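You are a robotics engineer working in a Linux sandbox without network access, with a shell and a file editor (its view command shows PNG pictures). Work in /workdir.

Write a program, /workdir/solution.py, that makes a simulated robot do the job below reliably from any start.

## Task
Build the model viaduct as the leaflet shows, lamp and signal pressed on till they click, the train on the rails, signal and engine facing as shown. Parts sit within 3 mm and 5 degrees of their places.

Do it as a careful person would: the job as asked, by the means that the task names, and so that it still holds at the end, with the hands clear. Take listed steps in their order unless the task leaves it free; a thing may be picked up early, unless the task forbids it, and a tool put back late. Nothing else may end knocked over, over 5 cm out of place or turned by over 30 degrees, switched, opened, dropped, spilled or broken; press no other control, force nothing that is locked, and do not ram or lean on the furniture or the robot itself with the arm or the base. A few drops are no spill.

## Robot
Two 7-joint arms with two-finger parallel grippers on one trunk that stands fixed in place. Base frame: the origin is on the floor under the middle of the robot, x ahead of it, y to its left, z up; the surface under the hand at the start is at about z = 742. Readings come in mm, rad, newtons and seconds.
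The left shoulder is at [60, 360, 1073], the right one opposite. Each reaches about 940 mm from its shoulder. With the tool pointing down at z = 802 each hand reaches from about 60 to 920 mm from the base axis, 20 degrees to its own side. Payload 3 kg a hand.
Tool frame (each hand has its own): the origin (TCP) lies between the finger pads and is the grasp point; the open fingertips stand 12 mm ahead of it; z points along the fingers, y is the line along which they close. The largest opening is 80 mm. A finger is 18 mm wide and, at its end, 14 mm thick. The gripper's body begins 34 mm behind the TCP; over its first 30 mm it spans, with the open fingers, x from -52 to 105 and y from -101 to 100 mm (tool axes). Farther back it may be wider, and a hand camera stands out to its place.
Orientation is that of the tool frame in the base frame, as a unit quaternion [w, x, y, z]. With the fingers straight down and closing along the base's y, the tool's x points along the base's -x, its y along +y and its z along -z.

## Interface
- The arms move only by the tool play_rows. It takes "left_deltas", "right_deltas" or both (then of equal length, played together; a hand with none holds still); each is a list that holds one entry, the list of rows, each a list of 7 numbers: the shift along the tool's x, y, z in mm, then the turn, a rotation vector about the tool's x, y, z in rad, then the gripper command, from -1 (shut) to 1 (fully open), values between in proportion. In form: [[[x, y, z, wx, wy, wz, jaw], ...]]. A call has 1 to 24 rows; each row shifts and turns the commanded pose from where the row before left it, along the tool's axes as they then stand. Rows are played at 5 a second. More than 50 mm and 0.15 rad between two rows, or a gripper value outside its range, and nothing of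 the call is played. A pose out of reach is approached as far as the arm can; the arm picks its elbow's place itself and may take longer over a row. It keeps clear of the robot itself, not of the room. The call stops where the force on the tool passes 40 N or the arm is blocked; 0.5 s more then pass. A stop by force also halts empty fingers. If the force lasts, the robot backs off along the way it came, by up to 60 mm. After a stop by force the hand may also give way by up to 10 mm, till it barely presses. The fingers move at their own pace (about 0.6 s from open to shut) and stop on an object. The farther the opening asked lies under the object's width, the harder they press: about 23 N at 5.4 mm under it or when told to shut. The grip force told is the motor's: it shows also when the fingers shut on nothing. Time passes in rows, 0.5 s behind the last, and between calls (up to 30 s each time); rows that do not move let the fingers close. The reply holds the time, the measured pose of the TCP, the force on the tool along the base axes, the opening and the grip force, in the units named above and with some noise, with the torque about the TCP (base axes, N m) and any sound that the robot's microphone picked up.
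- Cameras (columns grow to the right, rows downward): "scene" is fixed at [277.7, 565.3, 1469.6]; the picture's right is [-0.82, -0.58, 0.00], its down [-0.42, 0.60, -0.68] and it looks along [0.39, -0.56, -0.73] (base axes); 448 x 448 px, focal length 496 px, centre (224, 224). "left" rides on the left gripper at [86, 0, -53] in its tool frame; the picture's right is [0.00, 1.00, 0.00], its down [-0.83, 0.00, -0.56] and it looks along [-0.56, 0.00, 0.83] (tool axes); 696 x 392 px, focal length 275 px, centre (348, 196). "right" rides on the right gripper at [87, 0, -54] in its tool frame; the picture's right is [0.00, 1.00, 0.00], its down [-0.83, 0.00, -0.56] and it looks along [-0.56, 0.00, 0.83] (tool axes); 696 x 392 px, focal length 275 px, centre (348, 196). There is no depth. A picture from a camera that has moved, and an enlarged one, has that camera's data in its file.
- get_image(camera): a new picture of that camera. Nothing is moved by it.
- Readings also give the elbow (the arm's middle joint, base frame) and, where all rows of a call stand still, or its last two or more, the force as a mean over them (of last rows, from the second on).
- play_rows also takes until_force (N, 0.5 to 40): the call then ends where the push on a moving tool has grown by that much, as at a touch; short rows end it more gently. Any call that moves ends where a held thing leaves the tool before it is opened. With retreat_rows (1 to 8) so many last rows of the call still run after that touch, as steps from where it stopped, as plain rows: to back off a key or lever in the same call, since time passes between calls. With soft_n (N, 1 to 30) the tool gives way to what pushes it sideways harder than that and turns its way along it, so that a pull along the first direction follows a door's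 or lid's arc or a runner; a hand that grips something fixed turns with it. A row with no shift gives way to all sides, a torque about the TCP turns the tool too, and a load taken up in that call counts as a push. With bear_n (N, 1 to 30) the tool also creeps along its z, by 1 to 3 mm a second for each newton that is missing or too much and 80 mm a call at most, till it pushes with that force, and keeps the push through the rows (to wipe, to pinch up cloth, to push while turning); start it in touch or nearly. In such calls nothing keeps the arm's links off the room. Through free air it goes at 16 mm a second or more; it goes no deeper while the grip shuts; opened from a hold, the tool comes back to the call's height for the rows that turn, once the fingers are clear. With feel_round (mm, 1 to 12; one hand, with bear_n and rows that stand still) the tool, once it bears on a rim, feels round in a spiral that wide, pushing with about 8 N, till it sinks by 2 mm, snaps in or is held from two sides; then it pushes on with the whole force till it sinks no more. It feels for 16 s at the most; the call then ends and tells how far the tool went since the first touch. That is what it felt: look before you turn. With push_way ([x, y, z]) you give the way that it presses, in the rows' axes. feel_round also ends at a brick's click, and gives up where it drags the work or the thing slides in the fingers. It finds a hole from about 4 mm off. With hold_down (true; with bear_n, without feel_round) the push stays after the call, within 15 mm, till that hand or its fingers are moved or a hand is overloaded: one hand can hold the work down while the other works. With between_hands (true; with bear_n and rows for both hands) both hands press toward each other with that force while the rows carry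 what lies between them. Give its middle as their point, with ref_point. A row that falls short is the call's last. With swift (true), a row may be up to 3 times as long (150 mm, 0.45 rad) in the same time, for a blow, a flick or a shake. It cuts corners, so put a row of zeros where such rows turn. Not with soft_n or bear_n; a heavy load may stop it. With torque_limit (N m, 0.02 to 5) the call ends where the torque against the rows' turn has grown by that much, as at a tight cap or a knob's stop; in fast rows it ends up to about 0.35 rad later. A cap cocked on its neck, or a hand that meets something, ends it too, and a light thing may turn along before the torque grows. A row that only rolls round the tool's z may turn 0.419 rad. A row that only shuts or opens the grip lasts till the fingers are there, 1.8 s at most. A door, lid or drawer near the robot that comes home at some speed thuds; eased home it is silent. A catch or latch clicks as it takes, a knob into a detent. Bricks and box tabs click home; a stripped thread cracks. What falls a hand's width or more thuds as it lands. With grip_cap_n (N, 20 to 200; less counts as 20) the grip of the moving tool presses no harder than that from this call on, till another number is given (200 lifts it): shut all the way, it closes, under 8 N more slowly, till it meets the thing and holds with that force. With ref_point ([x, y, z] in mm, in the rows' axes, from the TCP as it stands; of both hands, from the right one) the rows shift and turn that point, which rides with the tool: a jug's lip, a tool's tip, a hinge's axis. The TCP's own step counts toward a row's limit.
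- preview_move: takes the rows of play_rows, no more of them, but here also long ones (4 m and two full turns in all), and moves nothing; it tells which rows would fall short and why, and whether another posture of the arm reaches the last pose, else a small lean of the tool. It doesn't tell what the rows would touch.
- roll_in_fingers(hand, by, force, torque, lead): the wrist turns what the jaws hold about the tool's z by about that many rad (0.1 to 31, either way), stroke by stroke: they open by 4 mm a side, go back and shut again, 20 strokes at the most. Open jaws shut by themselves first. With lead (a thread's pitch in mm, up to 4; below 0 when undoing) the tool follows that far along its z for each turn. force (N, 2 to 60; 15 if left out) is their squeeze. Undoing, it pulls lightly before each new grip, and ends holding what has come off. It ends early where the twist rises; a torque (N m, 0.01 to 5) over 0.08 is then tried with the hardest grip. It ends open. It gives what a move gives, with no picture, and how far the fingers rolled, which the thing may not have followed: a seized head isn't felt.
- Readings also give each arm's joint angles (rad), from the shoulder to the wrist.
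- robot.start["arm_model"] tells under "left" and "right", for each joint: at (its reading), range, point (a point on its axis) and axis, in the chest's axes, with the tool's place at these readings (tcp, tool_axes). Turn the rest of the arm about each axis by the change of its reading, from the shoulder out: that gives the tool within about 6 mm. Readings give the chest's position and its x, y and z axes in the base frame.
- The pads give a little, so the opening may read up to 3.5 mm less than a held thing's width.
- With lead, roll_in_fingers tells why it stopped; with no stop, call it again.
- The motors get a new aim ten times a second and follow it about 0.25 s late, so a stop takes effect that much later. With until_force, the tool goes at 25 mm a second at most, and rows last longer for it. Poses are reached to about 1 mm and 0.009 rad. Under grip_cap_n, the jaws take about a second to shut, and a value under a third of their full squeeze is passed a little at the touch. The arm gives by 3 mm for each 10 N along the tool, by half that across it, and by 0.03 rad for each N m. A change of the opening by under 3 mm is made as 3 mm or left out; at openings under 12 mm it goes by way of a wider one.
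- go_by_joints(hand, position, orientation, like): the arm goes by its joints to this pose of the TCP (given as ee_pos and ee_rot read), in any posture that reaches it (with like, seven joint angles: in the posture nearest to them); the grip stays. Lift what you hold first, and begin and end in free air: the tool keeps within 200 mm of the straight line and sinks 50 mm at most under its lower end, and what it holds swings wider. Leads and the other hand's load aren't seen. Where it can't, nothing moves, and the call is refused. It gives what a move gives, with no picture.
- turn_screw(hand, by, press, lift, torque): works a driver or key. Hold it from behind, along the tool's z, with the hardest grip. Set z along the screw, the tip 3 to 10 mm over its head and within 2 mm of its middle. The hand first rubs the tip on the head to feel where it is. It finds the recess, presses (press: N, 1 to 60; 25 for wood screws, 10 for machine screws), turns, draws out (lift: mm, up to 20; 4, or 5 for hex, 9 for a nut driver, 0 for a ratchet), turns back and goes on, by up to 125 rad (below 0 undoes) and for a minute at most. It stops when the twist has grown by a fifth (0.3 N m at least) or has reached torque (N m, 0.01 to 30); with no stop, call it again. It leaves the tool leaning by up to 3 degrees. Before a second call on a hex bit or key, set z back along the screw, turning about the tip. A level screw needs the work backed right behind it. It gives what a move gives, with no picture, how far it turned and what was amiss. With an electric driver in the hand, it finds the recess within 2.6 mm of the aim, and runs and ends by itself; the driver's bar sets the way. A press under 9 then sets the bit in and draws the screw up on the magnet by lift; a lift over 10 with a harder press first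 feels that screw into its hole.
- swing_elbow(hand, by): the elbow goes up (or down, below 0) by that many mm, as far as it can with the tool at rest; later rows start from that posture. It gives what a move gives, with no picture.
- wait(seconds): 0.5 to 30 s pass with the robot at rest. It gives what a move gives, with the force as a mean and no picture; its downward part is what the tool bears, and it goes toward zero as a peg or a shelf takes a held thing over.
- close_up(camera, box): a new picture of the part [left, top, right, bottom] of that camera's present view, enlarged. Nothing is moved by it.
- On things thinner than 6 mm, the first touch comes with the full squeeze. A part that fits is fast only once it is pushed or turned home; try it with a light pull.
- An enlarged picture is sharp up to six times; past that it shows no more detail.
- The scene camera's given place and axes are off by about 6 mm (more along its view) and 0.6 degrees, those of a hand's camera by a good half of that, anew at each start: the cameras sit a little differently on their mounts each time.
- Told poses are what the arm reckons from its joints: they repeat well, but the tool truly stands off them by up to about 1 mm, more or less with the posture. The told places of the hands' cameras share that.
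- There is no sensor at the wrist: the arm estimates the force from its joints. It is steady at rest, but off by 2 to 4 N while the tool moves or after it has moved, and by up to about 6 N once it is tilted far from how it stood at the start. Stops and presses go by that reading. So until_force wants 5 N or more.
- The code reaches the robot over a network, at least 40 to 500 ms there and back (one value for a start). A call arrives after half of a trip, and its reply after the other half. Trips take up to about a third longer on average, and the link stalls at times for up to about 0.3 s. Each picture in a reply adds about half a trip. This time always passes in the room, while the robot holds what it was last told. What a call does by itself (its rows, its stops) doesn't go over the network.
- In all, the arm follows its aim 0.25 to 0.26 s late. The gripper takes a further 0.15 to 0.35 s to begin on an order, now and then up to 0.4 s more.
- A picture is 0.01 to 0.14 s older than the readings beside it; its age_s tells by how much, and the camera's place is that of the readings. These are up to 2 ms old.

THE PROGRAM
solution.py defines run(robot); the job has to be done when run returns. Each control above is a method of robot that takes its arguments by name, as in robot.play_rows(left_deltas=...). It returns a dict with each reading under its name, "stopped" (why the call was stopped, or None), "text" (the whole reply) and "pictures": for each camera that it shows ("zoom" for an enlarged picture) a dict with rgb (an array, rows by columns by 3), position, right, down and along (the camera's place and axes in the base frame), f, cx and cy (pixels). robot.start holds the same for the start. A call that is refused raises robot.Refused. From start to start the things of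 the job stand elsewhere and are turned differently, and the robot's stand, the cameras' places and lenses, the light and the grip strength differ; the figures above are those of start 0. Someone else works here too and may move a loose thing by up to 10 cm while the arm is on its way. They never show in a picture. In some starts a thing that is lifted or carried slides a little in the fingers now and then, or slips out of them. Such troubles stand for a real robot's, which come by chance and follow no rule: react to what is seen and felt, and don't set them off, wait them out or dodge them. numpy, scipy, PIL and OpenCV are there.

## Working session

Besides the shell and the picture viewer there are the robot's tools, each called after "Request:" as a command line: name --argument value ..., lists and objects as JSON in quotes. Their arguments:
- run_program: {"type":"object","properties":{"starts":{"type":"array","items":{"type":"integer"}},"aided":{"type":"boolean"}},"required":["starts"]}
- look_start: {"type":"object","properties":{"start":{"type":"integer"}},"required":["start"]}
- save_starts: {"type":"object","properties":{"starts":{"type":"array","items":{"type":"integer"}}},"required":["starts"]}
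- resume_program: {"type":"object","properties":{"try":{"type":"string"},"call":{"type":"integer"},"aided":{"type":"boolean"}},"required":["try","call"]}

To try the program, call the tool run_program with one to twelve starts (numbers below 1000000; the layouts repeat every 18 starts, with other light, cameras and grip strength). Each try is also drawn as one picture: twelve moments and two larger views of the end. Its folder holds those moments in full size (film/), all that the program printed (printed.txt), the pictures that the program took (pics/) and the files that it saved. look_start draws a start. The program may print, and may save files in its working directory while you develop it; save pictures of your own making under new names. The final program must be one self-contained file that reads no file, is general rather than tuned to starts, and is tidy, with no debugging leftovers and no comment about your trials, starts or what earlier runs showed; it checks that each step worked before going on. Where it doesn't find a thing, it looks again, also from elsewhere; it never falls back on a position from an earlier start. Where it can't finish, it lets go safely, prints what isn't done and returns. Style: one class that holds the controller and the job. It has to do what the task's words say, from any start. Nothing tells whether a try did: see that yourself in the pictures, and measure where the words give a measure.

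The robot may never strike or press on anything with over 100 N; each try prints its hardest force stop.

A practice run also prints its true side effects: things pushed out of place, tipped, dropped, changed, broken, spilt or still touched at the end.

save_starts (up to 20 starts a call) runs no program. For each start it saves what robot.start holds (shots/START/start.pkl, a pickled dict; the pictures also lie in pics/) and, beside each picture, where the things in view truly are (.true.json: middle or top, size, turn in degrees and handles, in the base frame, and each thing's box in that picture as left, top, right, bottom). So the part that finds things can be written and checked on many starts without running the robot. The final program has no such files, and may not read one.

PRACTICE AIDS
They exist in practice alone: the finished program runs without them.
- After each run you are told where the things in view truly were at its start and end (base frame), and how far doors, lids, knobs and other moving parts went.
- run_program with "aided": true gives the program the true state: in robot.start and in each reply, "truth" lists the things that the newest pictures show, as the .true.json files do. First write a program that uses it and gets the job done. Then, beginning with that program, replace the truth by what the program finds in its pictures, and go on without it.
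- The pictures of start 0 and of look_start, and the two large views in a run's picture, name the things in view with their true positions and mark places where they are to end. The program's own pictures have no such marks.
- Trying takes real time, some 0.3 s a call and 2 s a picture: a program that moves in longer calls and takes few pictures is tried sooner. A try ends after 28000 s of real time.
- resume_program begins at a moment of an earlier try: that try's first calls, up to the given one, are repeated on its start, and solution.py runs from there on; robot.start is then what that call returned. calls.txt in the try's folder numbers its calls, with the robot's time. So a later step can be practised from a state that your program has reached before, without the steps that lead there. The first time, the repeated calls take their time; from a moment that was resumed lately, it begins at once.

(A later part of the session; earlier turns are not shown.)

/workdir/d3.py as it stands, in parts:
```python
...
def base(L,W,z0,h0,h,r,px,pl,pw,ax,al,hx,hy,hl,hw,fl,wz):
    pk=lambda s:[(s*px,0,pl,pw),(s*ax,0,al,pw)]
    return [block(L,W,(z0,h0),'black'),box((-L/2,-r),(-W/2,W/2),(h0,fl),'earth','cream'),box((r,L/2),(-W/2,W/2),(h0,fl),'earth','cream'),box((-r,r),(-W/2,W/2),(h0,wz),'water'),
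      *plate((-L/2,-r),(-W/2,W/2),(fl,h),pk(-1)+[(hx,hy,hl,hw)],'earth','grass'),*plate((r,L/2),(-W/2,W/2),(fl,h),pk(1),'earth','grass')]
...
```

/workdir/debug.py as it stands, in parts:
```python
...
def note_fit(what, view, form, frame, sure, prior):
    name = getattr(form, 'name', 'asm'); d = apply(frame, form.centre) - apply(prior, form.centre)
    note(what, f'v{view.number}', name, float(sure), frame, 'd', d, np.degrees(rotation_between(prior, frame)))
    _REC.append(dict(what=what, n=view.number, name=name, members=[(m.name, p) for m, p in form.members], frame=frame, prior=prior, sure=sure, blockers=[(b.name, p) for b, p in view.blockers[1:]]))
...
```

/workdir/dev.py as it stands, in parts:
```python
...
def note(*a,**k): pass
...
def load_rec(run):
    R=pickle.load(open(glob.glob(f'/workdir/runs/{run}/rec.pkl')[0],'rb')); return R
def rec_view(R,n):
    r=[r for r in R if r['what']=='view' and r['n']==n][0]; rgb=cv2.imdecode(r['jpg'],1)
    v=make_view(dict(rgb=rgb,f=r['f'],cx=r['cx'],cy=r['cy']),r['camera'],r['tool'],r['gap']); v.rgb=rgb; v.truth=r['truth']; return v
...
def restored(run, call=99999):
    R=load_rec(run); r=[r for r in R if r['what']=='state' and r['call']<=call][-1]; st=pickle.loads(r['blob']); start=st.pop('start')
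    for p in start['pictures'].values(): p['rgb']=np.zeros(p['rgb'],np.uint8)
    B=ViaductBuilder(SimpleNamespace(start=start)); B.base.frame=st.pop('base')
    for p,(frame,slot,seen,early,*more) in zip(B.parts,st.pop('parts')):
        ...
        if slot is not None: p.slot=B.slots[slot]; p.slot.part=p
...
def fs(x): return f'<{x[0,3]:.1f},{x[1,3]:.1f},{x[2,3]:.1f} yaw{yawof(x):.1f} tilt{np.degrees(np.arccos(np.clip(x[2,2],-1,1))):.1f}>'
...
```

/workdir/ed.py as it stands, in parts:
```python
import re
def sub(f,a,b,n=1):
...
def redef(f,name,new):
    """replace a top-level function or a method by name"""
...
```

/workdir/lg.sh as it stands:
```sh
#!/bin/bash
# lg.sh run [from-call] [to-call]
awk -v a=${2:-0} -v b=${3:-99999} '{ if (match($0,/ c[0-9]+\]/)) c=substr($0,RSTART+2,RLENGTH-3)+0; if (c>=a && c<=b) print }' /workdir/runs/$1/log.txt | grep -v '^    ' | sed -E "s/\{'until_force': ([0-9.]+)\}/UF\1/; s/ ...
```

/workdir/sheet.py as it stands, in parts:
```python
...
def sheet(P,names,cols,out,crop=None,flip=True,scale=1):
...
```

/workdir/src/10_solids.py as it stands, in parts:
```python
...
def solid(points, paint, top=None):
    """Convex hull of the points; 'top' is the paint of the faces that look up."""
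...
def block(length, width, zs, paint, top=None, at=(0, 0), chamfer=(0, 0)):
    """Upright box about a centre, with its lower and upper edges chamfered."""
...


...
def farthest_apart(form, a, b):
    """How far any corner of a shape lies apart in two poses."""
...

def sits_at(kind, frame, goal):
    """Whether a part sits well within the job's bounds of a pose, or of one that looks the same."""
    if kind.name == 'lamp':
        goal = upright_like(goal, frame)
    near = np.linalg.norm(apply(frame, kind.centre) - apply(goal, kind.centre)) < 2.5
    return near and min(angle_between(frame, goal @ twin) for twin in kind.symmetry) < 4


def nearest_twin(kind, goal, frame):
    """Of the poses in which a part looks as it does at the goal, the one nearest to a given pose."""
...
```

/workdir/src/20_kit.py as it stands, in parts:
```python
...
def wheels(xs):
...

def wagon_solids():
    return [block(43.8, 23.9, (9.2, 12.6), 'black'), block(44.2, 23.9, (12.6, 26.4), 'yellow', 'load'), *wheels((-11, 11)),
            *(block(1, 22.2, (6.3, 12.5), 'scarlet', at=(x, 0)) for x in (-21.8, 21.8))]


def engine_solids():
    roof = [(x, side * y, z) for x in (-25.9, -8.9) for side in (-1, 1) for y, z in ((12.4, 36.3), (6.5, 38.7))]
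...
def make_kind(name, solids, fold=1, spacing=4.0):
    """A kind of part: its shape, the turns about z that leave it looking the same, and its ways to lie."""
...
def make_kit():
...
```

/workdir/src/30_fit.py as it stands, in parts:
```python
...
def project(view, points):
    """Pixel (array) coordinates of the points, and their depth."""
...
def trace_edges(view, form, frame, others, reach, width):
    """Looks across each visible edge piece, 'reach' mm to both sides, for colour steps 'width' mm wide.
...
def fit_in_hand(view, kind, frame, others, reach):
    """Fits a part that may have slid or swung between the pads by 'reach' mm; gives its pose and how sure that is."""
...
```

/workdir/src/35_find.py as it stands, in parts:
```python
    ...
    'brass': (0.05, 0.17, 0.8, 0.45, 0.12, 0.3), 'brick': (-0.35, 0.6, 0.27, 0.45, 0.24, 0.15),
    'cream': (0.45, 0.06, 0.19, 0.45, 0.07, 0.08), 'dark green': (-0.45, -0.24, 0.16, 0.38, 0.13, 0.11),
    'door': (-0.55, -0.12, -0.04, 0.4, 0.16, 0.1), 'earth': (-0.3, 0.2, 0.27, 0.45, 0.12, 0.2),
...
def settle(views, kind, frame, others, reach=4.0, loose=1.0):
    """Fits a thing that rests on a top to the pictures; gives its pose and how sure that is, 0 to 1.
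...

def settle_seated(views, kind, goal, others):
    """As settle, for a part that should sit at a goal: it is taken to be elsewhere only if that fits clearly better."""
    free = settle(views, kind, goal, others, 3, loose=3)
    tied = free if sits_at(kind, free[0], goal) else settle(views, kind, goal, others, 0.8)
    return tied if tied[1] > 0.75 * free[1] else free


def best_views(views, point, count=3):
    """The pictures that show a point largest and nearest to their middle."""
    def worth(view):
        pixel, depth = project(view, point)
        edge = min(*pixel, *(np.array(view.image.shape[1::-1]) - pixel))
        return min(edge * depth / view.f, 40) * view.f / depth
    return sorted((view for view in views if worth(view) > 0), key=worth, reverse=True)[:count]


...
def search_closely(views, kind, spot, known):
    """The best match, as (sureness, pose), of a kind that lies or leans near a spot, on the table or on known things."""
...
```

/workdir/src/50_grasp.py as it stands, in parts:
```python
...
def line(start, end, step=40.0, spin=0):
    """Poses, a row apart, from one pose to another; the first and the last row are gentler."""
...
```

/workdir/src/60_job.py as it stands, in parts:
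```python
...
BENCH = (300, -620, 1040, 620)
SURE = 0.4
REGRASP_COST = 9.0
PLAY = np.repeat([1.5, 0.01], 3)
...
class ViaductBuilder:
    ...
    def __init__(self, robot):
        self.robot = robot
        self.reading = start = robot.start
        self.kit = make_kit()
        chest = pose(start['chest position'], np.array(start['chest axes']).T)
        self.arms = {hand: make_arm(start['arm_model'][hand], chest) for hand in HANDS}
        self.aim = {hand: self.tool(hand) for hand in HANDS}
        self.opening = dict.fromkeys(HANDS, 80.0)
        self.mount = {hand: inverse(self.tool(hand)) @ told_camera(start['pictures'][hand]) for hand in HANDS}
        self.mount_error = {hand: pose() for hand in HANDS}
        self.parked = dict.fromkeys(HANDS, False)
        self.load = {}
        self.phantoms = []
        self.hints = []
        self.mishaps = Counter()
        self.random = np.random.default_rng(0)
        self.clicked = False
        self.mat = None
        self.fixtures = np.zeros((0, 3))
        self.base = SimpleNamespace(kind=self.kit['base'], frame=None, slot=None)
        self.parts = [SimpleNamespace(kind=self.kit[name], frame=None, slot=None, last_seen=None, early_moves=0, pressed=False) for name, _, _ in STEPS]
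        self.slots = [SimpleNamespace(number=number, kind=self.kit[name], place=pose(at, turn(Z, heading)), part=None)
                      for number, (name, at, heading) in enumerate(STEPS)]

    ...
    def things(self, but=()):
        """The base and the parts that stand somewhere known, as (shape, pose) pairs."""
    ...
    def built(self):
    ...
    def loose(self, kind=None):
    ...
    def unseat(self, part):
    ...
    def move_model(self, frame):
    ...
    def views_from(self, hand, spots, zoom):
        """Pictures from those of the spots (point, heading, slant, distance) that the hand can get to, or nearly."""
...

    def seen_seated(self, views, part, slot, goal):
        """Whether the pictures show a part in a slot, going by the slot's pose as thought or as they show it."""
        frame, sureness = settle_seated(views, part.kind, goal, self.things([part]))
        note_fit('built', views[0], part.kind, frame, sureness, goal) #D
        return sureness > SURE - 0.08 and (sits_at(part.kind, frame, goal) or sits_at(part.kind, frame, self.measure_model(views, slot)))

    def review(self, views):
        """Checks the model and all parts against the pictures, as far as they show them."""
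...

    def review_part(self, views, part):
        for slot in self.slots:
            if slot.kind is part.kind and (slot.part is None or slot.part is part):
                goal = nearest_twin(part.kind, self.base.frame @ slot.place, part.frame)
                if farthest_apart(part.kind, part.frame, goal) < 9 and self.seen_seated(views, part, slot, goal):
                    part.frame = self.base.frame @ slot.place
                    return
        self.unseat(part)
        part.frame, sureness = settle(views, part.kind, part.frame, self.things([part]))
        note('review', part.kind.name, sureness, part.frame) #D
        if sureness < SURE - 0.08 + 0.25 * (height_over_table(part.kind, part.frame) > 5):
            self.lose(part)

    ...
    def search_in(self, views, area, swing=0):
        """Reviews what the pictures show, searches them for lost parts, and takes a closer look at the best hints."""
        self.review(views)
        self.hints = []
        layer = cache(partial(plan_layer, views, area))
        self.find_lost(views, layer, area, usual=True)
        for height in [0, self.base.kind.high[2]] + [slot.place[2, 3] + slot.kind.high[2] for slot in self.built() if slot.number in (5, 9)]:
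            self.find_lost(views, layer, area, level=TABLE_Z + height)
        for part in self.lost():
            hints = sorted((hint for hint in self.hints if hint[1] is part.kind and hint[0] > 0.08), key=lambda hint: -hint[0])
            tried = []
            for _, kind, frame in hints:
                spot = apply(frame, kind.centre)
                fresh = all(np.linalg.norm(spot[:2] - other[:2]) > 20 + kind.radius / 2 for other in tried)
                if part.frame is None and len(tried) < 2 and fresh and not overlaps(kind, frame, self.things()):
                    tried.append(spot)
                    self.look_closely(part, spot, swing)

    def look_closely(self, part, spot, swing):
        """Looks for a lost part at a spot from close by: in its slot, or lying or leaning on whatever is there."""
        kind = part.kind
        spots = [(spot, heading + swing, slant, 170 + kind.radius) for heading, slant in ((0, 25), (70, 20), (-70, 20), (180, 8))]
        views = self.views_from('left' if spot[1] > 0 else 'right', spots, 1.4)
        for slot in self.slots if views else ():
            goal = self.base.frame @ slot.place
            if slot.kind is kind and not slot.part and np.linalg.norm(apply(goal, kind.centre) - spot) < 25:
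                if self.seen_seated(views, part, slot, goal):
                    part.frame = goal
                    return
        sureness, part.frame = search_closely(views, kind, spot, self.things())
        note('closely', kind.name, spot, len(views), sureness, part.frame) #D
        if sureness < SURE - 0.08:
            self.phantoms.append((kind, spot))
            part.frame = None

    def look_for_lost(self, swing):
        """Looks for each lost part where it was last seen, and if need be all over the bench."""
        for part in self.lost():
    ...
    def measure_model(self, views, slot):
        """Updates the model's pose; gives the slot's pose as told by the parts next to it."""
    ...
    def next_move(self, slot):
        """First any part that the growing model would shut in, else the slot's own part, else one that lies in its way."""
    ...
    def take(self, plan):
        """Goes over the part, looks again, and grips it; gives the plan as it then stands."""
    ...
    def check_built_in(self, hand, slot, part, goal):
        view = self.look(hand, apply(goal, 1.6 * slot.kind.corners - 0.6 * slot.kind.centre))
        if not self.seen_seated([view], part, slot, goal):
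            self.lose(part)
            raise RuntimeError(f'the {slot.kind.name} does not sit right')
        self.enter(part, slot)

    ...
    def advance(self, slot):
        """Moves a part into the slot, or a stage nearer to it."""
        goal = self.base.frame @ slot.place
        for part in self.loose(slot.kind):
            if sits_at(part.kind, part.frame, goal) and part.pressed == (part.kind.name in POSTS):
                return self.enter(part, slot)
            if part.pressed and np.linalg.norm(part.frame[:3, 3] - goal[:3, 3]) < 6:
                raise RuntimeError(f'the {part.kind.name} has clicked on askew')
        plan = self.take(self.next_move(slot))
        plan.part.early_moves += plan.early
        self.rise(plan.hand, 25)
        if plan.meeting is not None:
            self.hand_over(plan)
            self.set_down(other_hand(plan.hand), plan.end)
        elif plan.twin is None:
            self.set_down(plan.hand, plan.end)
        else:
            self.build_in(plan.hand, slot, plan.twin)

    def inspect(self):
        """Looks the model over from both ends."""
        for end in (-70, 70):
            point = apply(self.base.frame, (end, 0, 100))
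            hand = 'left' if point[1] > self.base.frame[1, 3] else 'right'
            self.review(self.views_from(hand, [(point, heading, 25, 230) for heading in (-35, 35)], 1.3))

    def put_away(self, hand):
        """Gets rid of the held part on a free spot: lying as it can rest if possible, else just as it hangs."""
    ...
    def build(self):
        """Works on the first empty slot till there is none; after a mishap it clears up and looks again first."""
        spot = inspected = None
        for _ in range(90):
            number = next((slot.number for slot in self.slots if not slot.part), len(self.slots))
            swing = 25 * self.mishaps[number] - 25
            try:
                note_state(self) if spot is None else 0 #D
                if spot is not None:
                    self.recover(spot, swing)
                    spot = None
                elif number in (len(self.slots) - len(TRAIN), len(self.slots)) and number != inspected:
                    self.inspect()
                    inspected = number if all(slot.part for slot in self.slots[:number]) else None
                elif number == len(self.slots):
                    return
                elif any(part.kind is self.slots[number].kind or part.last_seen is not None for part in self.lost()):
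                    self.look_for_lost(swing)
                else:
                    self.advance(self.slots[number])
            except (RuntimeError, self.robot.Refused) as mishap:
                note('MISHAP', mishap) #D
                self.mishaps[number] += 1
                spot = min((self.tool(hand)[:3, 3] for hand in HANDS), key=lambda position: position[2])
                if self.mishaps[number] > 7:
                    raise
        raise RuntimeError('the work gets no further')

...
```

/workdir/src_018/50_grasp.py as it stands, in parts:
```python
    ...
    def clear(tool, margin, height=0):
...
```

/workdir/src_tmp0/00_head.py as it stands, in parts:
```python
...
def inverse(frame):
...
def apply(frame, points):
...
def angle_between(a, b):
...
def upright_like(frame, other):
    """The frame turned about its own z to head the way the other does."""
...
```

```bash
cd /workdir; export OMP_NUM_THREADS=1 OPENBLAS_NUM_THREADS=1; cp -r src src_tmp1; cat > p49.py <<'E'
from ed import *
s=open(F).read(); i=s.index('def settle_seated'); j=s.index('def best_views'); open(F,'w').write(s[:i]+s[j:])
redef(S,'sits_at','''
def sits_at(kind, frame, goal):
    """Whether a part sits at a pose, or at one that looks the same. A long part's ends, which are in a pocket, are hard to see."""
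    if kind.name == 'lamp':
        goal = upright_like(goal, frame)
    miss = apply(inverse(goal) @ frame, kind.centre) - kind.centre
    near = np.linalg.norm(miss * (0.4 if kind.radius > 70 else 1, 1, 1)) < 2.7
    return near and min(angle_between(frame, goal @ twin) for twin in kind.symmetry) < 4.5
''')
redef(J,'seen_seated','''
    def seated(self, views, part, slot, goal):
        """How surely (0 to 1) the pictures show a part in a slot, going by the slot's pose as thought or as they show it."""
        frame, sureness = settle(views, part.kind, goal, self.things([part]), 3, loose=3)
        note_fit('built', views[0], part.kind, frame, sureness, goal) #D
        return sureness * (sureness > 0.2 and (sits_at(part.kind, frame, goal) or sits_at(part.kind, frame, self.measure_model(views, slot))))
''')
sub(J,'''< 9 and self.seen_seated(views, part, slot, goal):''','''< 9 and self.seated(views, part, slot, goal) > enough:''')
sub(J,'''    def review_part(self, views, part):
''','''    def review_part(self, views, part):
        enough = SURE + 0.08 if part.kind.name in TRAIN else SURE - 0.08
''')
redef(J,'look_closely','''
    def look_closely(self, part, spot, swing):
        """Looks for a lost part at a spot from close by: in its slot, or lying or leaning on whatever is there."""
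        kind = part.kind
        spots = [(spot, heading + swing, slant, 170 + kind.radius) for heading, slant in ((0, 25), (70, 20), (-70, 20), (180, 8))]
        views = self.views_from('left' if spot[1] > 0 else 'right', spots, 1.4)
        fits = [(0.0, None)]
        for slot in self.slots if views else ():
            goal = self.base.frame @ slot.place
            if slot.kind is kind and not slot.part and np.linalg.norm(apply(goal, kind.centre) - spot) < 25:
                fits.append((1.15 * self.seated(views, part, slot, goal), goal))
        if max(sureness for sureness, _ in fits) < VERY_SURE + 0.1:
            fits.append(search_closely(views, kind, spot, self.things()))
        sureness, part.frame = max(fits, key=lambda fit: fit[0])
        note('closely', kind.name, spot, len(views), [round(float(fit[0]), 2) for fit in fits], part.frame) #D
        if sureness < SURE - 0.08:
            self.phantoms.append((kind, spot))
            part.frame = None
''')
sub(J,'''        if not self.seen_seated([view], part, slot, goal):''','''        if self.seated([view], part, slot, goal) < VERY_SURE:''')
sub(J,'SURE = 0.4\n','SURE, VERY_SURE = 0.4, 0.55\n')
sub(J,'''        self.clicked = False
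        self.mat''','''        self.clicked = self.inspected = False
        self.mat''')
sub(J,'''        plan = self.take(self.next_move(slot))
''','''        self.inspected = False
        plan = self.take(self.next_move(slot))
''')
sub(J,'''for heading in (-35, 35)], 1.3))
''','''for heading in (-35, 35)], 1.3))
        self.inspected = True
''')
sub(J,'spot = inspected = None','spot = None')
sub(J,''' and number != inspected:
                    self.inspect()
                    inspected = number if all(slot.part for slot in self.slots[:number]) else None
''',''' and not self.inspected:
                    self.inspect()
''')
E
python p49.py; cat > d32.py <<'E'
from dev import *
import dev
# replays the seat checks and the inspections of recorded runs
for run in sys.argv[1:]:
    R=load_rec(run); V={r['n']:r for r in R if r['what']=='view'}; out=[]; log=[]
    dev.note_fit=lambda what,v,k,T,s,G: log.append((what,s,(inverse(G)@T)[:3,3],angle_between(T,G),getattr(k,'name','')))
    for r in R:
        if r['what']=='built':
            B=restored(run,V[r['n']]['call']-1); k=B.kit[r['name']]; slot=[s for s in B.slots if not s.part][0]
            if slot.kind is not k: continue
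            site=[q for q in R if q['what']=='site' and q['n']<r['n']][-1]; B.move_model(site['prior'])
            part=B.loose(k)[0]; part.frame=r['prior']; log.clear()
            try: ok=B.seated([rec_view(R,r['n'])],part,slot,r['prior'])
            except RuntimeError: ok=-1
            if ok<.6 or len(log)>1: out.append(f"v{r['n']}{k.name[:4]} {ok:.2f} {log[0][2].round(1)}")
    B=restored(run)
    if len(B.built())==16:
        ns=[n for n in V if V[n]['call']>B.call][:4]
        for pair in (ns[:2],ns[2:]):
            log.clear(); B.review([rec_view(R,n) for n in pair]); b=[l for l in log if l[0]=='built']
            if b: out.append(f"| {len(B.built())} "+' '.join(f'{l[4][:3]}{l[1]:.2f}' for l in b))
    print(run[9:],' '.join(out),flush=True)
E
python d32.py $(ls runs | grep -E '^019_start') 021_start37 021_start38 > o1.txt 2>&1 & python d32.py $(ls runs | grep -E '^021_start' | grep -vE 'start3[678]') > o2.txt 2>&1; wait; cat o1.txt o2.txt
```

```text
23 | 16 hut0.81 par0.74 lam0.90 sig0.69 wag0.55 eng0.58 | 15 hut0.66 par0.47 lam0.74 sig0.63 wag0.51 eng0.53
27 | 15 hut0.66 par0.66 lam0.79 wag0.45 eng0.55 | 14 hut0.56 par0.53 par0.51 lam0.60 sig0.56 eng0.41
28 | 16 par0.89 lam0.82 sig0.81 wag0.59 eng0.53
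30 | 16 hut0.76 par0.74 lam0.88 sig0.70 wag0.54 eng0.51 | 14 hut0.61 par0.57 lam0.73 sig0.66 wag0.41 eng0.48
33 v63deck 0.54 [ 1.3 -0.9 -0.3] | 14 hut0.45 par0.41 lam0.43 sig0.71 wag0.45 eng0.40 | 12 hut0.74 tra0.27 par0.32 par0.66 lam0.73 sig0.67
34 | 15 hut0.65 par0.52 lam0.83 sig0.65 wag0.47 eng0.50 | 15 hut0.60 par0.72 par0.51 lam0.64 sig0.63 eng0.51
37 v34abut 0.00 [ 2.6 -1.9 -0.5]
38 | 16 hut0.74 par0.54 lam0.84 sig0.78 wag0.51 eng0.56 | 16 hut0.76 par0.70 lam0.82 sig0.80 wag0.52 eng0.61
39 | 16 hut0.69 par0.70 lam0.82 sig0.74 wag0.50 eng0.61 | 16 hut0.63 par0.80 lam0.83 sig0.63 wag0.60 eng0.56
40 
42 | 16 hut0.61 par0.76 lam0.88 wag0.58 eng0.58 | 15 hut0.75 par0.88 lam0.80 sig0.69 wag0.42 eng0.49
43 | 15 hut0.70 par0.75 lam0.83 sig0.67 wag0.52 eng0.47 | 15 hut0.73 par0.72 par0.33 lam0.73 sig0.68 wag0.51
44 
47 v26abut 0.21 [-0.3 -2.   0.3] v97wago 0.36 [-0.  -0.7 -1.4]
49 | 15 hut0.63 par0.69 lam0.76 sig0.68 wag0.45 eng0.50 | 15 hut0.73 par0.81 par0.55 lam0.78 sig0.80 eng0.61
50 | 16 hut0.76 par0.62 lam0.89 wag0.49 eng0.66 | 14 hut0.57 par0.44 lam0.50 sig0.53 wag0.36 eng0.42
53 v93engi 0.00 [ 1.5 -3.4 -0.1]
```

```bash
cd /workdir; export OMP_NUM_THREADS=1 OPENBLAS_NUM_THREADS=1; cat > p50.py <<'E'
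from ed import *
sub(J,'(end, 0, 100))','(end, 0, 125))')
sub(J,'[(point, heading, 25, 230) for heading in (-35, 35)], 1.3)','[(point, heading, 25, 210) for heading in (-35, 35)], 1.9)')
sub(J,'enough = SURE + 0.08 if','enough = SURE + 0.05 if')
E
python p50.py
cat > d36.py <<'E'
from dev import *
for run,n0 in (('021_start47',96),('021_start53',92),('021_start44',102),('021_start50',84)):
    R=load_rec(run); print(run,[(r['n'],r['call'],round(r['f']),round(r['camera'][2,3])) for r in R if r['what']=='view' and n0<=r['n']<n0+9])
E
python d36.py; for s in 47 53 44; do W=170 ./lg.sh 021_start$s 400 | grep -vE ' play|state' | grep -A14 -m1 -E 'MISHAP'; echo; done
```

```text
021_start47 [(96, 437, 490, 945), (97, 442, 678, 977), (98, 446, 412, 1078), (99, 448, 412, 1098), (100, 451, 412, 1100), (101, 454, 412, 1079), (102, 456, 412, 1098), (103, 459, 412, 1101), (104, 462, 467, 1135)]
021_start53 [(92, 405, 457, 926), (93, 410, 574, 960), (94, 415, 412, 1078), (95, 417, 412, 1099), (96, 419, 412, 1101), (97, 423, 467, 1126), (98, 425, 467, 1126), (99, 427, 467, 1126), (100, 430, 467, 1157)]
021_start44 [(102, 481, 364, 988), (103, 484, 354, 971), (104, 489, 408, 1002), (105, 492, 357, 1055), (106, 494, 357, 1055), (107, 497, 357, 1049), (108, 499, 357, 1047), (109, 502, 318, 977), (110, 508, 412, 1076)]
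021_start50 [(84, 376, 740, 869), (85, 383, 412, 1075), (86, 385, 412, 1093), (87, 387, 412, 1094), (88, 390, 412, 1073), (89, 392, 412, 1093), (90, 394, 412, 1094), (91, 398, 467, 1128), (92, 400, 467, 1128)]
[c442] MISHAP the wagon does not sit right
[c451] site v100 asm 0.82 <685.4,94.0,742.7 yaw-94.6 tilt0.4> d [-0. -0. -0.] [-0. 0. 0.]
[c451] review hut True 0.65 <647.4,166.9,752.6 yaw-94.8 tilt0.5> 0.61
[c451] review track True 0.74 <684.7,94.0,852.8 yaw-94.5 tilt0.2> 0.36
[c451] review parapet True 0.68 <663.1,95.4,851.6 yaw-94.6 tilt0.3> 0.55
[c451] review parapet True 0.65 <705.9,92.6,851.9 yaw-94.5 tilt0.3> 0.37
[c451] review lamp True 0.85 <713.9,194.8,856.8 yaw-92.7 tilt0.2> 0.78
[c451] review signal True 0.71 <697.9,-9.9,857.3 yaw-94.5 tilt0.1> 0.53
[c451] review wagon False 0.28 <685.0,129.6,865.3 yaw-94.7 tilt2.7> 1.83
[c459] site v103 asm 0.84 <685.5,94.1,742.5 yaw-94.6 tilt0.4> d [-0. -0. -0.] [0. 0. 0.]
[c459] review hut True 0.64 <647.4,166.9,752.5 yaw-94.4 tilt0.6> 0.66
[c459] review track True 0.61 <684.8,94.1,852.5 yaw-94.5 tilt0.2> 0.28
[c459] review parapet True 0.63 <663.2,95.5,851.4 yaw-94.5 tilt0.3> 0.52
[c459] review parapet True 0.64 <706.0,93.0,851.7 yaw-94.5 tilt0.1> 0.63
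[c459] review lamp True 0.85 <714.3,194.9,856.7 yaw-98.8 tilt0.3> 0.81

[c410] MISHAP the engine does not sit right
[c413] straighten right None
[c419] site v95 asm 0.76 <661.1,-133.1,742.2 yaw-94.3 tilt0.6> d [-0. 0. -0.] [-0. 0. -0.]
[c419] review hut True 0.75 <622.9,-60.3,752.0 yaw-94.2 tilt1.0> 0.64
[c419] review parapet True 0.81 <683.3,-133.5,851.1 yaw-94.1 tilt0.3> 0.62
[c419] review parapet True 0.49 <640.2,-130.5,851.4 yaw-94.1 tilt0.2> 0.53
[c419] review lamp True 0.82 <690.5,-30.9,856.1 yaw-94.5 tilt0.1> 0.98
[c419] review signal True 0.71 <675.6,-236.2,856.9 yaw-94.6 tilt0.3> 0.37
[c419] review wagon True 0.57 <664.9,-96.2,862.2 yaw-94.2 tilt0.9> 1.06
[c440] straighten right None
[c451] site v108 asm 0.76 <661.3,-133.7,742.8 yaw-94.2 tilt0.8> d [-0. -0. 0.] [-0. 0. 0.]
[c451] review hut True 0.49 <624.9,-61.2,752.2 yaw-94.6 tilt0.7> 2.39
[c451] review parapet True 0.78 <683.4,-133.9,851.6 yaw-94.1 tilt0.9> 0.44
[c451] review parapet True 0.28 <640.7,-129.7,851.9 yaw-93.9 tilt0.8> 1.26
[c451] review lamp True 0.73 <691.0,-31.0,855.6 yaw-89.8 tilt0.4> 1.01

[c504] MISHAP the fingers met something on their way to the parapet
[c512] site v110 asm 0.77 <688.0,-72.0,742.5 yaw-88.1 tilt0.5> d [ 0. -0. 0.] [ 0. -0. 0.]
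[c512] review hut True 0.67 <642.2,-4.1,752.8 yaw-87.7 tilt0.9> 0.86
[c512] review parapet False 0.60 <663.5,-72.7,851.4 yaw-88.0 tilt1.0> 2.01
[c512] review parapet True 0.18 <714.2,-70.4,851.3 yaw-88.0 tilt0.8> 4.26
[c512] review lamp True 0.82 <706.7,31.8,856.2 yaw-84.7 tilt0.1> 1.01
[c512] review signal True 0.77 <713.9,-173.5,856.7 yaw-88.7 tilt0.3> 0.44
[c512] review wagon True 0.55 <687.5,-36.2,862.2 yaw-87.8 tilt0.5> 0.77
[c512] review engine True 0.61 <689.7,-106.8,862.2 yaw-87.2 tilt0.5> 1.22
[c512] found parapet 0.83 <714.3,-64.6,863.4 yaw92.1 tilt178.9>
[c512] MISHAP the parapet is in the way
[c519] site v113 asm 0.77 <688.3,-72.1,742.5 yaw-88.0 tilt0.4> d [ 0. -0. 0.1] [ 0.1 -0.1 0.1]
[c519] review hut True 0.68 <642.3,-4.0,752.7 yaw-88.1 tilt0.9> 0.79
[c519] review parapet False 0.62 <663.8,-73.0,851.1 yaw-87.9 tilt1.3> 0.81
[c519] review parapet False 0.82 <714.2,-64.3,863.6 yaw92.0 tilt178.4> 0.53
```

```bash
cd /workdir; export OMP_NUM_THREADS=1 OPENBLAS_NUM_THREADS=1; cat > d37.py <<'E'
from dev import *
cases={'a':('021_start47',440,'wagon',(98,99,100),(685,130,875)),'b':('021_start53',408,'engine',(94,95,96),(658,-169,881)),
 'c':('021_start50',380,'wagon',(85,86,87),(865,-400,755)),'d':('021_start44',490,'parapet',(105,106,107,108),(714,-68,860))}
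ims={}
for c in sys.argv[2:]:
    run,call,name,ns,spot=cases[c]; R=load_rec(run); B=restored(run,call); k=B.kit[name]; spot=np.array(spot,float)
    part=min((p for p in B.parts if p.kind is k),key=lambda p:np.linalg.norm(p.frame[:2,3]-spot[:2]) if p.frame is not None else 0); B.unseat(part); part.frame=None
    views=[rec_view(R,n) for n in ns]; t=time.time()
    seat=[B.seated(views,part,s,B.base.frame@s.place) for s in B.slots if s.kind is k and not s.part]
    s,T=search_closely(views,k,spot,B.things()); print(c,run,name,'seated',np.round(seat,2),'best',round(s,2),fs(T),'centre',apply(T,k.centre),'t',round(time.time()-t),flush=True)
    for n,v in zip(ns[:3],views):
        cc=project(v,apply(T,k.centre))[0]; sc=5 if k.radius<70 else 1.8; M=np.array([[sc,0,200-sc*cc[0]],[0,sc,200-sc*cc[1]]]); img=cv2.warpAffine(v.rgb,M,(400,400),flags=cv2.INTER_CUBIC)
        t=trace_edges(v,k,T,[],1,.3)
        if t is not None:
          P=apply(T,k.edges.points[t.index]);H=k.edges.half[t.index]@T[:3,:3].T*.5
          for p,q in zip(project(v,P-H)[0]@M[:,:2].T+M[:,2],project(v,P+H)[0]@M[:,:2].T+M[:,2]): cv2.line(img,tuple(np.rint(p*16).astype(int)),tuple(np.rint(q*16).astype(int)),(0,255,255),1,cv2.LINE_AA,4)
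        ims[f'{c}{n}']=img
sheet(ims,list(ims),3,sys.argv[1])
E
python d37.py v/f1.png a b > o1.txt 2>&1 & python d37.py v/f2.png c d > o2.txt 2>&1; wait; cat o1.txt o2.txt
```

```text
a 021_start47 wagon seated [0.36] best 0.37 <680.0,129.8,869.0 yaw86.2 tilt61.4> centre [691.6  129.11 875.32] t 32
b 021_start53 engine seated [0.] best 0.5 <667.4,-169.2,868.8 yaw-96.3 tilt59.9> centre [ 650.68 -167.36  878.6 ] t 81
c 021_start50 wagon seated [0.] best 0.34 <857.2,-410.4,739.5 yaw113.9 tilt3.2> centre [ 856.63 -410.95  752.65] t 6
d 021_start44 parapet seated [0.] best 0.61 <772.8,-84.3,759.5 yaw-87.9 tilt157.4> centre [776.34 -84.21 751.03] t 32
```

View /workdir/v/f1.png

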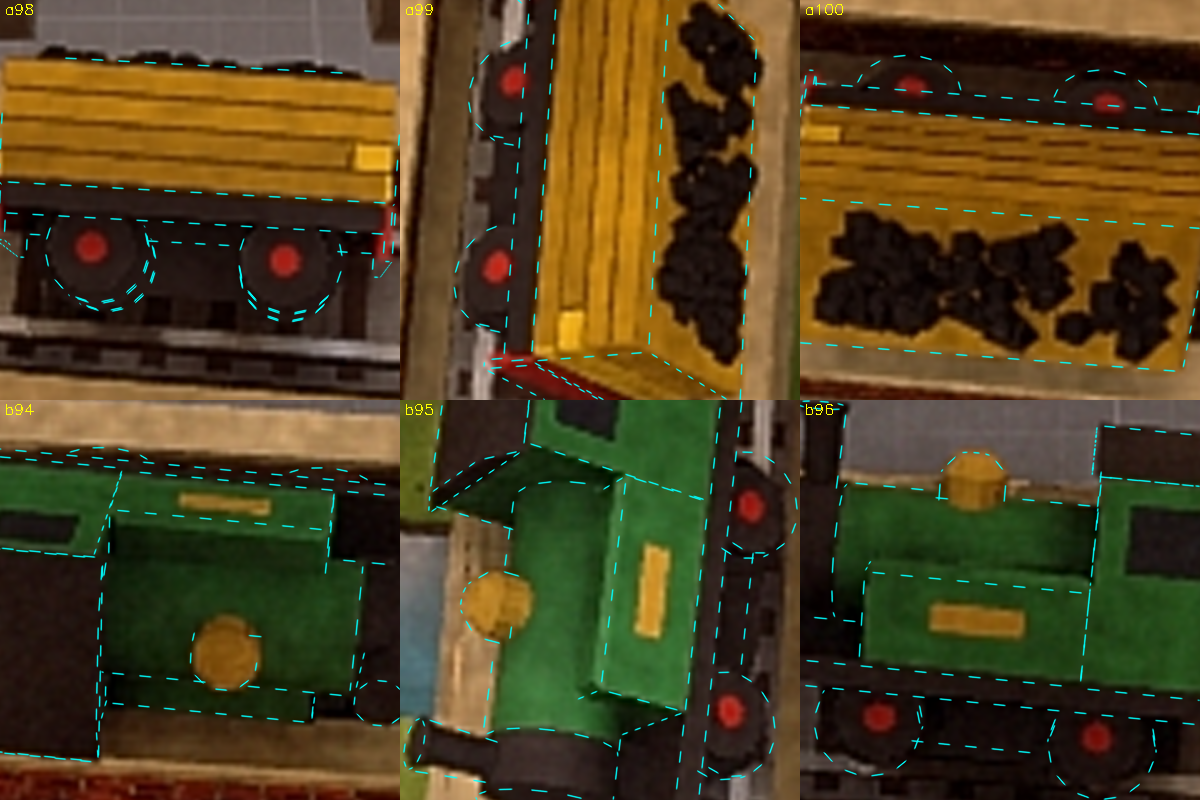

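View /workdir/v/f2.png

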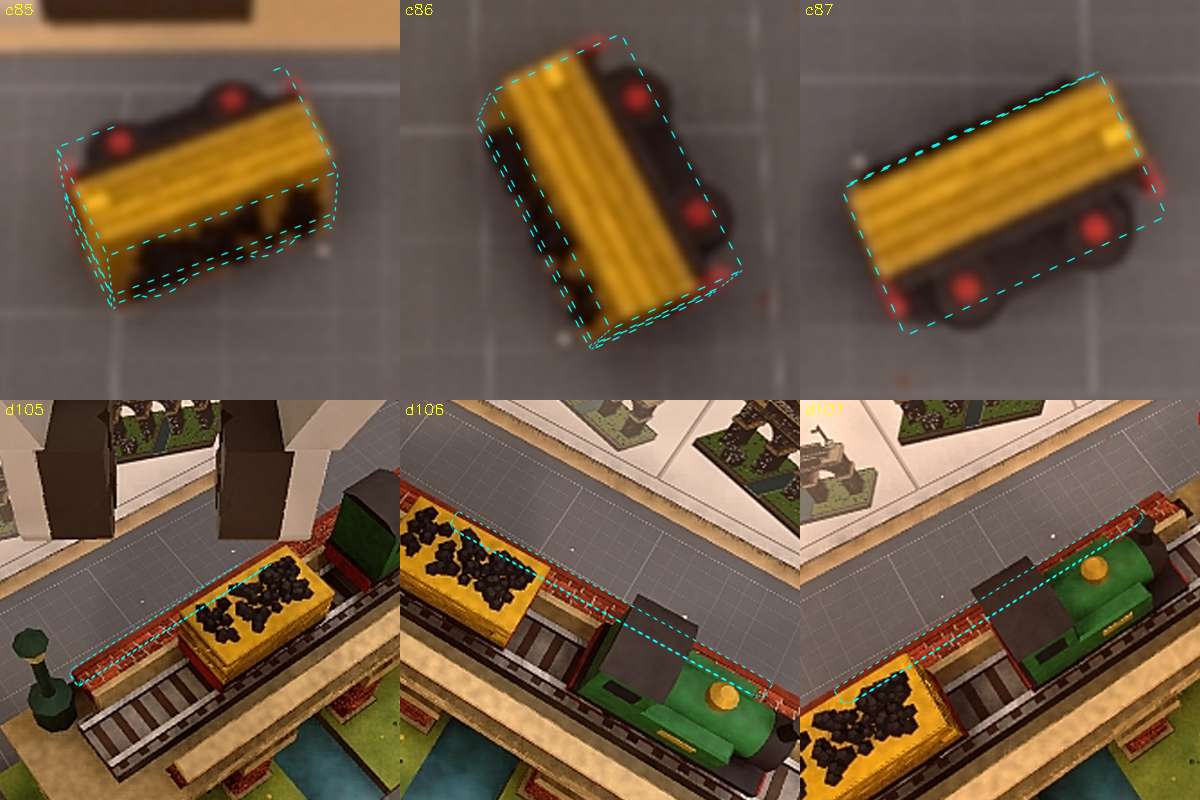

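```bash
cd /workdir; export OMP_NUM_THREADS=1 OPENBLAS_NUM_THREADS=1; sed -n 1,125p src/10_solids.py; cat > d38.py <<'E'
from dev import *
K=make_kit(); k=K['wagon']; ims={}; acc=[]
for run in [r[5:] for r in sorted(glob.glob('runs/019_*')+glob.glob('runs/021_*')) if os.path.exists(r+'/rec.pkl')]:
    R=load_rec(run); rs=[r for r in R if r['what']=='built' and r['name']=='wagon' and r['sure']>.55]
    if not rs: continue
    r=rs[0]; v=rec_view(R,r['n']); xs,ys=np.meshgrid(np.linspace(-25,25,400),np.linspace(-15,15,240))
    px=project(v,apply(r['frame'],np.dstack([xs,ys,0*xs+27]).reshape(-1,3)))[0].reshape(240,400,2).astype(np.float32)
    ims[run]=cv2.remap(v.rgb,px,None,cv2.INTER_LINEAR)
sheet(ims,list(ims)[:12],3,'v/fit.png')
E
python d38.py
```

```text
# ---------------------------------------------------------------- shapes made of convex solids

def solid(points, paint, top=None):
    """Convex hull of the points; 'top' is the paint of the faces that look up."""
    points = np.array(points, float)
    planes = []
    for plane in ConvexHull(points).equations:
        if not any(np.allclose(plane, other, atol=1e-4) for other in planes):
            planes.append(plane)
    planes = np.array(planes)
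    on_plane = np.abs(points @ planes[:, :3].T + planes[:, 3]) < 1e-3
    edges = []
    for f, g in combinations(range(len(planes)), 2):
        shared = np.flatnonzero(on_plane[:, f] & on_plane[:, g])
        if len(shared) == 2:
            edges.append((*shared, f, g))
    paints = [top if top and plane[2] > 0.6 else paint for plane in planes]
    return SimpleNamespace(points=points, planes=planes, edges=edges, on_plane=on_plane, paints=paints)


def box(xs, ys, zs, paint, top=None):
    return solid(list(product(xs, ys, zs)), paint, top)


def block(length, width, zs, paint, top=None, at=(0, 0), chamfer=(0, 0)):
    """Upright box about a centre, with its lower and upper edges chamfered."""
    levels = [(zs[0] + chamfer[0], 0), (zs[1] - chamfer[1], 0)]
    levels += [(z, cut) for z, cut in zip(zs, chamfer) if cut]
    return solid([(at[0] + a * (length / 2 - cut), at[1] + b * (width / 2 - cut), z)
                  for z, cut in levels for a in (-1, 1) for b in (-1, 1)], paint, top)


def lathe(profile, paint, at=(0, 0), sides=8, along_x=False):
    """Body turned from (radius, height) pairs about an upright axis, or about one along x at (y, z)."""
    angles = (np.arange(sides) + 0.5) * 2 * np.pi / sides
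    points = np.array([(at[0] + r * np.cos(a), at[1] + r * np.sin(a), h) for r, h in profile for a in angles])
    return solid(points[:, [2, 0, 1]] if along_x else points, paint)


def plate(xs, ys, zs, pockets, paint, top=None):
    """Slab with rectangular holes (x, y, length, width) through it, as a list of boxes."""
    cuts = sorted({*xs, *(x + s * length / 2 for x, _, length, _ in pockets for s in (-1, 1))})
    boxes = []
    for x0, x1 in zip(cuts, cuts[1:]):
        stops = sorted([*ys] + [y + s * width / 2 for x, y, length, width in pockets for s in (-1, 1)
                                if abs((x0 + x1) / 2 - x) < length / 2])
        boxes += [box((x0, x1), span, zs, paint, top) for span in zip(stops[::2], stops[1::2])
                  if span[1] - span[0] > 0.01]
    return boxes


def stack_planes(solids):
    planes = np.zeros((len(solids), max(len(s.planes) for s in solids), 4))
    planes[..., 3] = -1e6
    for row, s in zip(planes, solids):
        row[:len(s.planes)] = s.planes
    return planes


def clearance(planes, points):
    """Distance of each point from each solid: below zero inside, somewhat too small near corners."""
    flat = planes.reshape(-1, 4)
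    return (points @ flat[:, :3].T + flat[:, 3]).reshape(len(points), *planes.shape[:2]).max(2)


def hidden(planes, points, eye, skin=0.25):
    """Which points have a solid between them and the eye."""
    flat = planes.reshape(-1, 4)
    size = (len(points), *planes.shape[:2])
    ray = unit(eye - points)
    height = ((points + skin * ray) @ flat[:, :3].T + flat[:, 3] + 0.02).reshape(size)
    slope = (ray @ flat[:, :3].T).reshape(size)
    crossing = -height / np.where(np.abs(slope) < 1e-9, 1e-9, slope)
    enter = np.where(slope <= -1e-9, crossing, 0).max(2).clip(0)
    leave = np.where(slope > -1e-9, crossing, np.inf).min(2)
    return (enter < np.minimum(leave, np.linalg.norm(eye - points, axis=1)[:, None])).any(1)


def edge_samples(solids, planes, spacing):
    """Short pieces of the edges that show: middle, half length as a vector, both face normals, crispness."""
    def occupant(points):
        inside = clearance(planes, points) < 0
        return np.where(inside.any(1), inside.argmax(1), -1)

    rows, source = [], []
    for number, s in enumerate(solids):
        for i, j, f, g in s.edges:
            a, b = s.points[i], s.points[j]
            count = max(1, round(np.linalg.norm(b - a) / spacing))
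            share = (np.arange(count) + 0.5) / count
            middles = a + np.outer(share, b - a)
            normals = s.planes[[f, g], :3]
            buried, seamless, repainted = np.ones(count, bool), np.zeros(count, bool), np.zeros(count, bool)
            for face, normal, other in ((f, *normals), (g, *normals[::-1])):
                onward = 0.2 * unit(other - normal * (other @ normal))
                covered = occupant(middles - onward + 0.05 * normal) >= 0
                buried &= covered
                beyond = occupant(middles + onward - 0.05 * normal)
                flush = (beyond >= 0) & (occupant(middles + onward + 0.05 * normal) < 0) & ~covered
                for k in np.flatnonzero(flush):
                    neighbour = solids[beyond[k]]
                    same = neighbour.paints[np.argmax(neighbour.planes[:, :3] @ normal)] == s.paints[face]
                    seamless[k] |= same or beyond[k] < number
                    repainted[k] |= not same
            crisp = 1.0 if s.paints[f] != s.paints[g] else 0.5 * (normals[0] @ normals[1] < 0.5)
            for k in np.flatnonzero(~buried & ~seamless):
                rows.append([*middles[k], *(b - a) * 0.42 / count, *normals.ravel(), max(crisp, repainted[k])])
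                source.append((number, i, j, share[k]))
    rows = np.array(rows)
    return SimpleNamespace(points=rows[:, :3], half=rows[:, 3:6], normals=rows[:, 6:12].reshape(-1, 2, 3),
                           crisp=rows[:, 12], source=source)


def face_samples(solids, planes, spacing):
    """Evenly strewn points of the outer surface, with normal and paint."""
    random = np.random.default_rng(0)
    points, normals, paints = [], [], []
    for s in solids:
        for f, plane in enumerate(s.planes):
            corners = s.points[s.on_plane[:, f]]
            u = unit(corners[1] - corners[0])
            axes = np.array([u, np.cross(plane[:3], u)])
            flat = (corners - corners[0]) @ axes.T
            grid = np.array(list(product(*(np.arange(low + spacing * random.random(), high, spacing)
                                           for low, high in zip(flat.min(0), flat.max(0)))))).reshape(-1, 2)
```

View /workdir/v/fit.png

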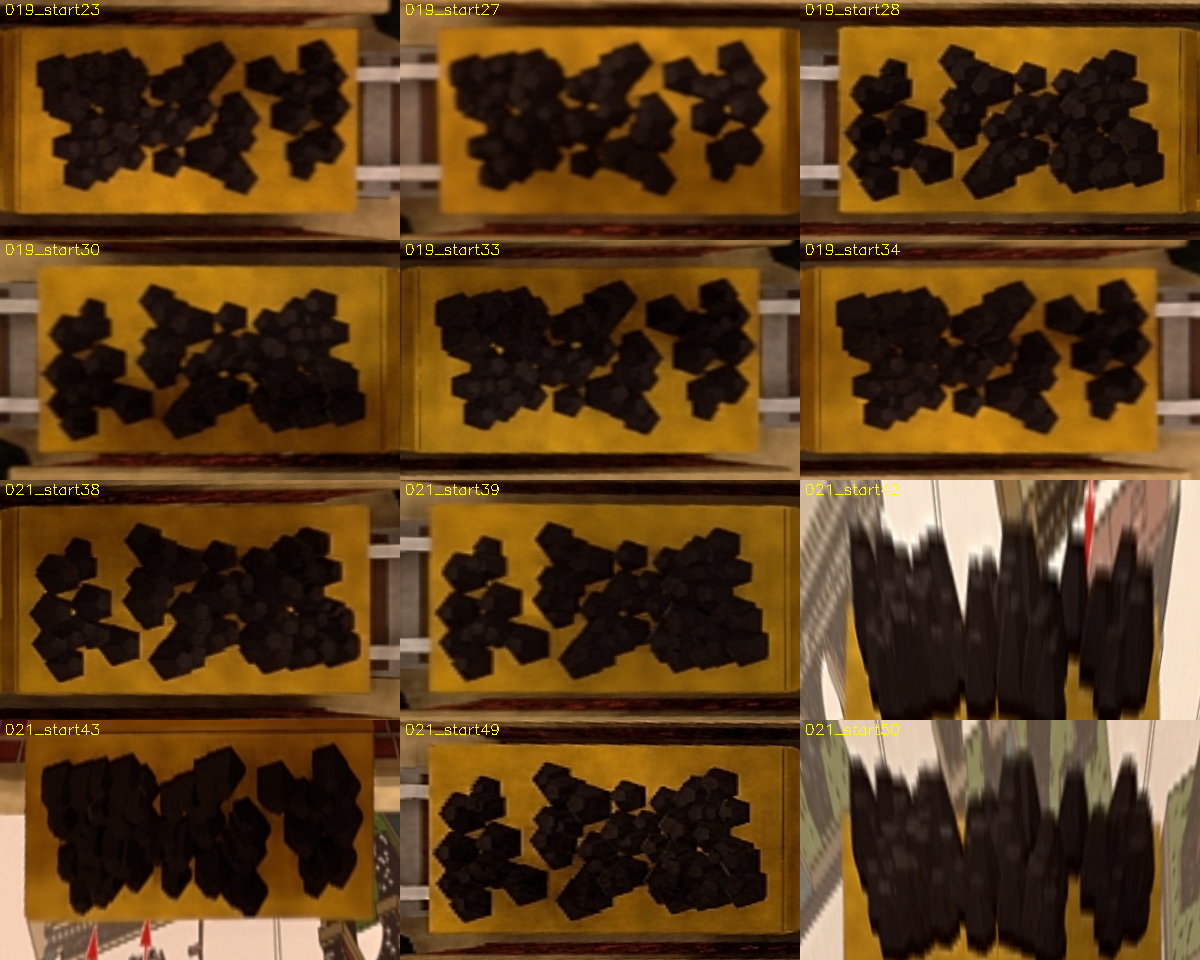

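```bash
cd /workdir; export OMP_NUM_THREADS=1 OPENBLAS_NUM_THREADS=1; cat > d39.py <<'E'
from dev import *
import dev
# wagon fits with old and new model
def new_solids(top):
    heap=solid([(a*x,b*y,z) for x,y,z in ((21,10.5,24),(16,5.5,top)) for a in (-1,1) for b in (-1,1)],'coal')
    return [*wagon_solids(),heap]
PAINTS['coal']=(-0.6,0.1,0.15,0.5,0.12,0.3)
kinds=[make_kind('wagon',wagon_solids(),2,3),make_kind('wagon',new_solids(28.6),2,3)]
print([[fs(r) for r in k.rests] for k in kinds])
for run in sys.argv[1:]:
    R=load_rec(run); V={r['n']:r for r in R if r['what']=='view'}; out=[]
    for r in R:
        if r.get('name')=='wagon':
            B=restored(run,V[r['n']]['call']-1); others=[t for t in B.things() if t[0].name!='wagon']; v=rec_view(R,r['n']); res=[]
            for k in kinds:
                T,s=fit_in_hand(v,k,r['frame'],others,0) if r['what']=='load' else settle([v],k,r['prior'],others,3,loose=3)
                res.append((T,s))
            out.append(f"{r['what']}{r['n']} {res[0][1]:.2f}>{res[1][1]:.2f} d{farthest_apart(kinds[0],res[0][0],res[1][0]):.1f}")
    print(run[9:],' | '.join(out),flush=True)
E
python d39.py $(ls runs | grep -E '^019_start') 021_start38 > o1.txt 2>&1 & python d39.py $(ls runs | grep -E '^021_start' | grep -vE 'start3[678]') > o2.txt 2>&1; wait; cat o1.txt; tail -n +2 o2.txt
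```

```text
[['<-0.0,-0.0,-0.0 yaw0.0 tilt0.0>', '<-13.2,-0.0,22.5 yaw180.0 tilt90.8>', '<-0.0,-13.2,11.9 yaw0.0 tilt90.0>', '<-0.0,-0.0,26.4 yaw180.0 tilt180.0>'], ['<-0.0,-0.0,-0.0 yaw0.0 tilt0.0>', '<-14.3,-0.0,22.5 yaw180.0 tilt90.8>', '<-0.0,-14.3,11.9 yaw0.0 tilt90.0>', '<-0.0,-0.0,28.6 yaw180.0 tilt180.0>']]
23 loose120 0.86>0.86 d0.0 | load121 0.66>0.57 d0.6 | load122 0.55>0.61 d0.1 | built123 0.82>0.79 d0.1
27 loose89 0.96>0.95 d0.0 | load90 0.63>0.70 d1.1 | load91 0.58>0.51 d0.3 | built92 0.78>0.78 d0.0
28 loose103 0.94>0.94 d0.0 | load104 0.57>0.61 d1.2 | load105 0.66>0.70 d0.1 | built106 0.93>0.86 d0.2
30 loose103 0.90>0.86 d0.1 | load104 0.62>0.56 d0.1 | load105 0.50>0.46 d0.0 | built106 0.92>0.83 d0.1
33 loose103 0.85>0.86 d0.0 | load104 0.67>0.54 d0.6 | load105 0.56>0.53 d0.0 | built106 0.84>0.81 d0.0
34 loose99 0.88>0.90 d0.0 | load100 0.66>0.65 d0.5 | load101 0.60>0.63 d0.0 | built102 0.82>0.79 d0.1
38 loose90 0.91>0.93 d0.0 | load91 0.71>0.68 d0.0 | load92 0.66>0.65 d0.0 | built93 0.85>0.84 d0.1
39 loose85 0.93>0.90 d0.0 | load86 0.76>0.74 d0.0 | load87 0.67>0.64 d0.1 | built88 0.95>0.88 d0.2
40 
42 loose88 0.06>0.06 d5.0 | loose92 0.54>0.45 d2.6 | load93 0.23>0.21 d0.6 | load94 0.30>0.31 d0.1 | built95 0.60>0.67 d2.5
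43 loose109 0.82>0.79 d0.1 | load110 0.36>0.34 d0.1 | load111 0.52>0.49 d0.1 | load112 0.51>0.49 d0.2 | built113 0.63>0.56 d0.6
44 loose97 0.78>0.81 d0.0 | load98 0.55>0.54 d0.1 | load99 0.65>0.60 d0.0 | built100 0.73>0.69 d0.1
47 loose94 0.86>0.87 d0.0 | load95 0.54>0.54 d0.0 | load96 0.60>0.57 d0.0 | built97 0.36>0.35 d0.0 | loose131 0.01>0.01 d1.8
49 loose104 0.85>0.85 d0.0 | load105 0.71>0.68 d0.0 | load106 0.67>0.66 d0.0 | built107 0.88>0.85 d0.0
50 loose84 0.94>0.95 d0.0 | loose173 0.25>0.20 d0.0 | loose214 0.58>0.49 d0.1 | load215 0.20>0.21 d0.1 | load216 0.56>0.35 d0.0 | loose220 0.63>0.59 d1.0 | load221 0.30>0.28 d0.1 | load222 0.47>0.48 d0.0 | built223 0.57>0.67 d3.5
53 loose86 0.88>0.89 d0.0 | load87 0.70>0.69 d0.0 | load88 0.62>0.68 d0.2 | built89 0.87>0.87 d0.1
```

```bash
cd /workdir; export OMP_NUM_THREADS=1 OPENBLAS_NUM_THREADS=1; cp -r src src_tmp2; cat > p51.py <<'E'
from ed import *
redef(K,'wagon_solids','''
def wagon_solids():
    heap = [(a * x, b * y, z) for x, y, z in ((21, 10.5, 24), (16, 5.5, 28.6)) for a in (-1, 1) for b in (-1, 1)]
    return [block(43.8, 23.9, (9.2, 12.6), 'black'), block(44.2, 23.9, (12.6, 26.4), 'yellow', 'load'), solid(heap, 'coal'),
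            *wheels((-11, 11)), *(block(1, 22.2, (6.3, 12.5), 'scarlet', at=(x, 0)) for x in (-21.8, 21.8))]
''')
sub(F,"    'cream':","    'coal': (-0.6, 0.1, 0.15, 0.5, 0.12, 0.3),\n    'cream':")
E
python p51.py; python d37.py v/f1.png a > o1.txt 2>&1 & (python d37.py v/f2.png c; python d31.py) > o2.txt 2>&1; wait; cat o1.txt o2.txt
```

```text
a 021_start47 wagon seated [0.29] best 0.33 <679.0,129.9,869.2 yaw87.4 tilt65.8> centre [692.04 129.2  875.02] t 32
c 021_start50 wagon seated [0.] best 0.28 <857.7,-411.8,739.7 yaw-66.9 tilt5.0> centre [ 856.65 -411.13  753.9 ] t 5
Traceback (most recent call last):
  File "/workdir/d31.py", line 6, in <module>
    print(fs(rest),[(round(float(s),3),fs(T)) for s,T in likely_poses(layer,area,k,rest,TABLE_Z,B.things(),2)])
                                                         ~~~~~~~~~~~~^^^^^^^^^^^^^^^^^^^^^^^^^^^^^^^^^^^^^^^^
TypeError: likely_poses() missing 1 required positional argument: 'depth'
```

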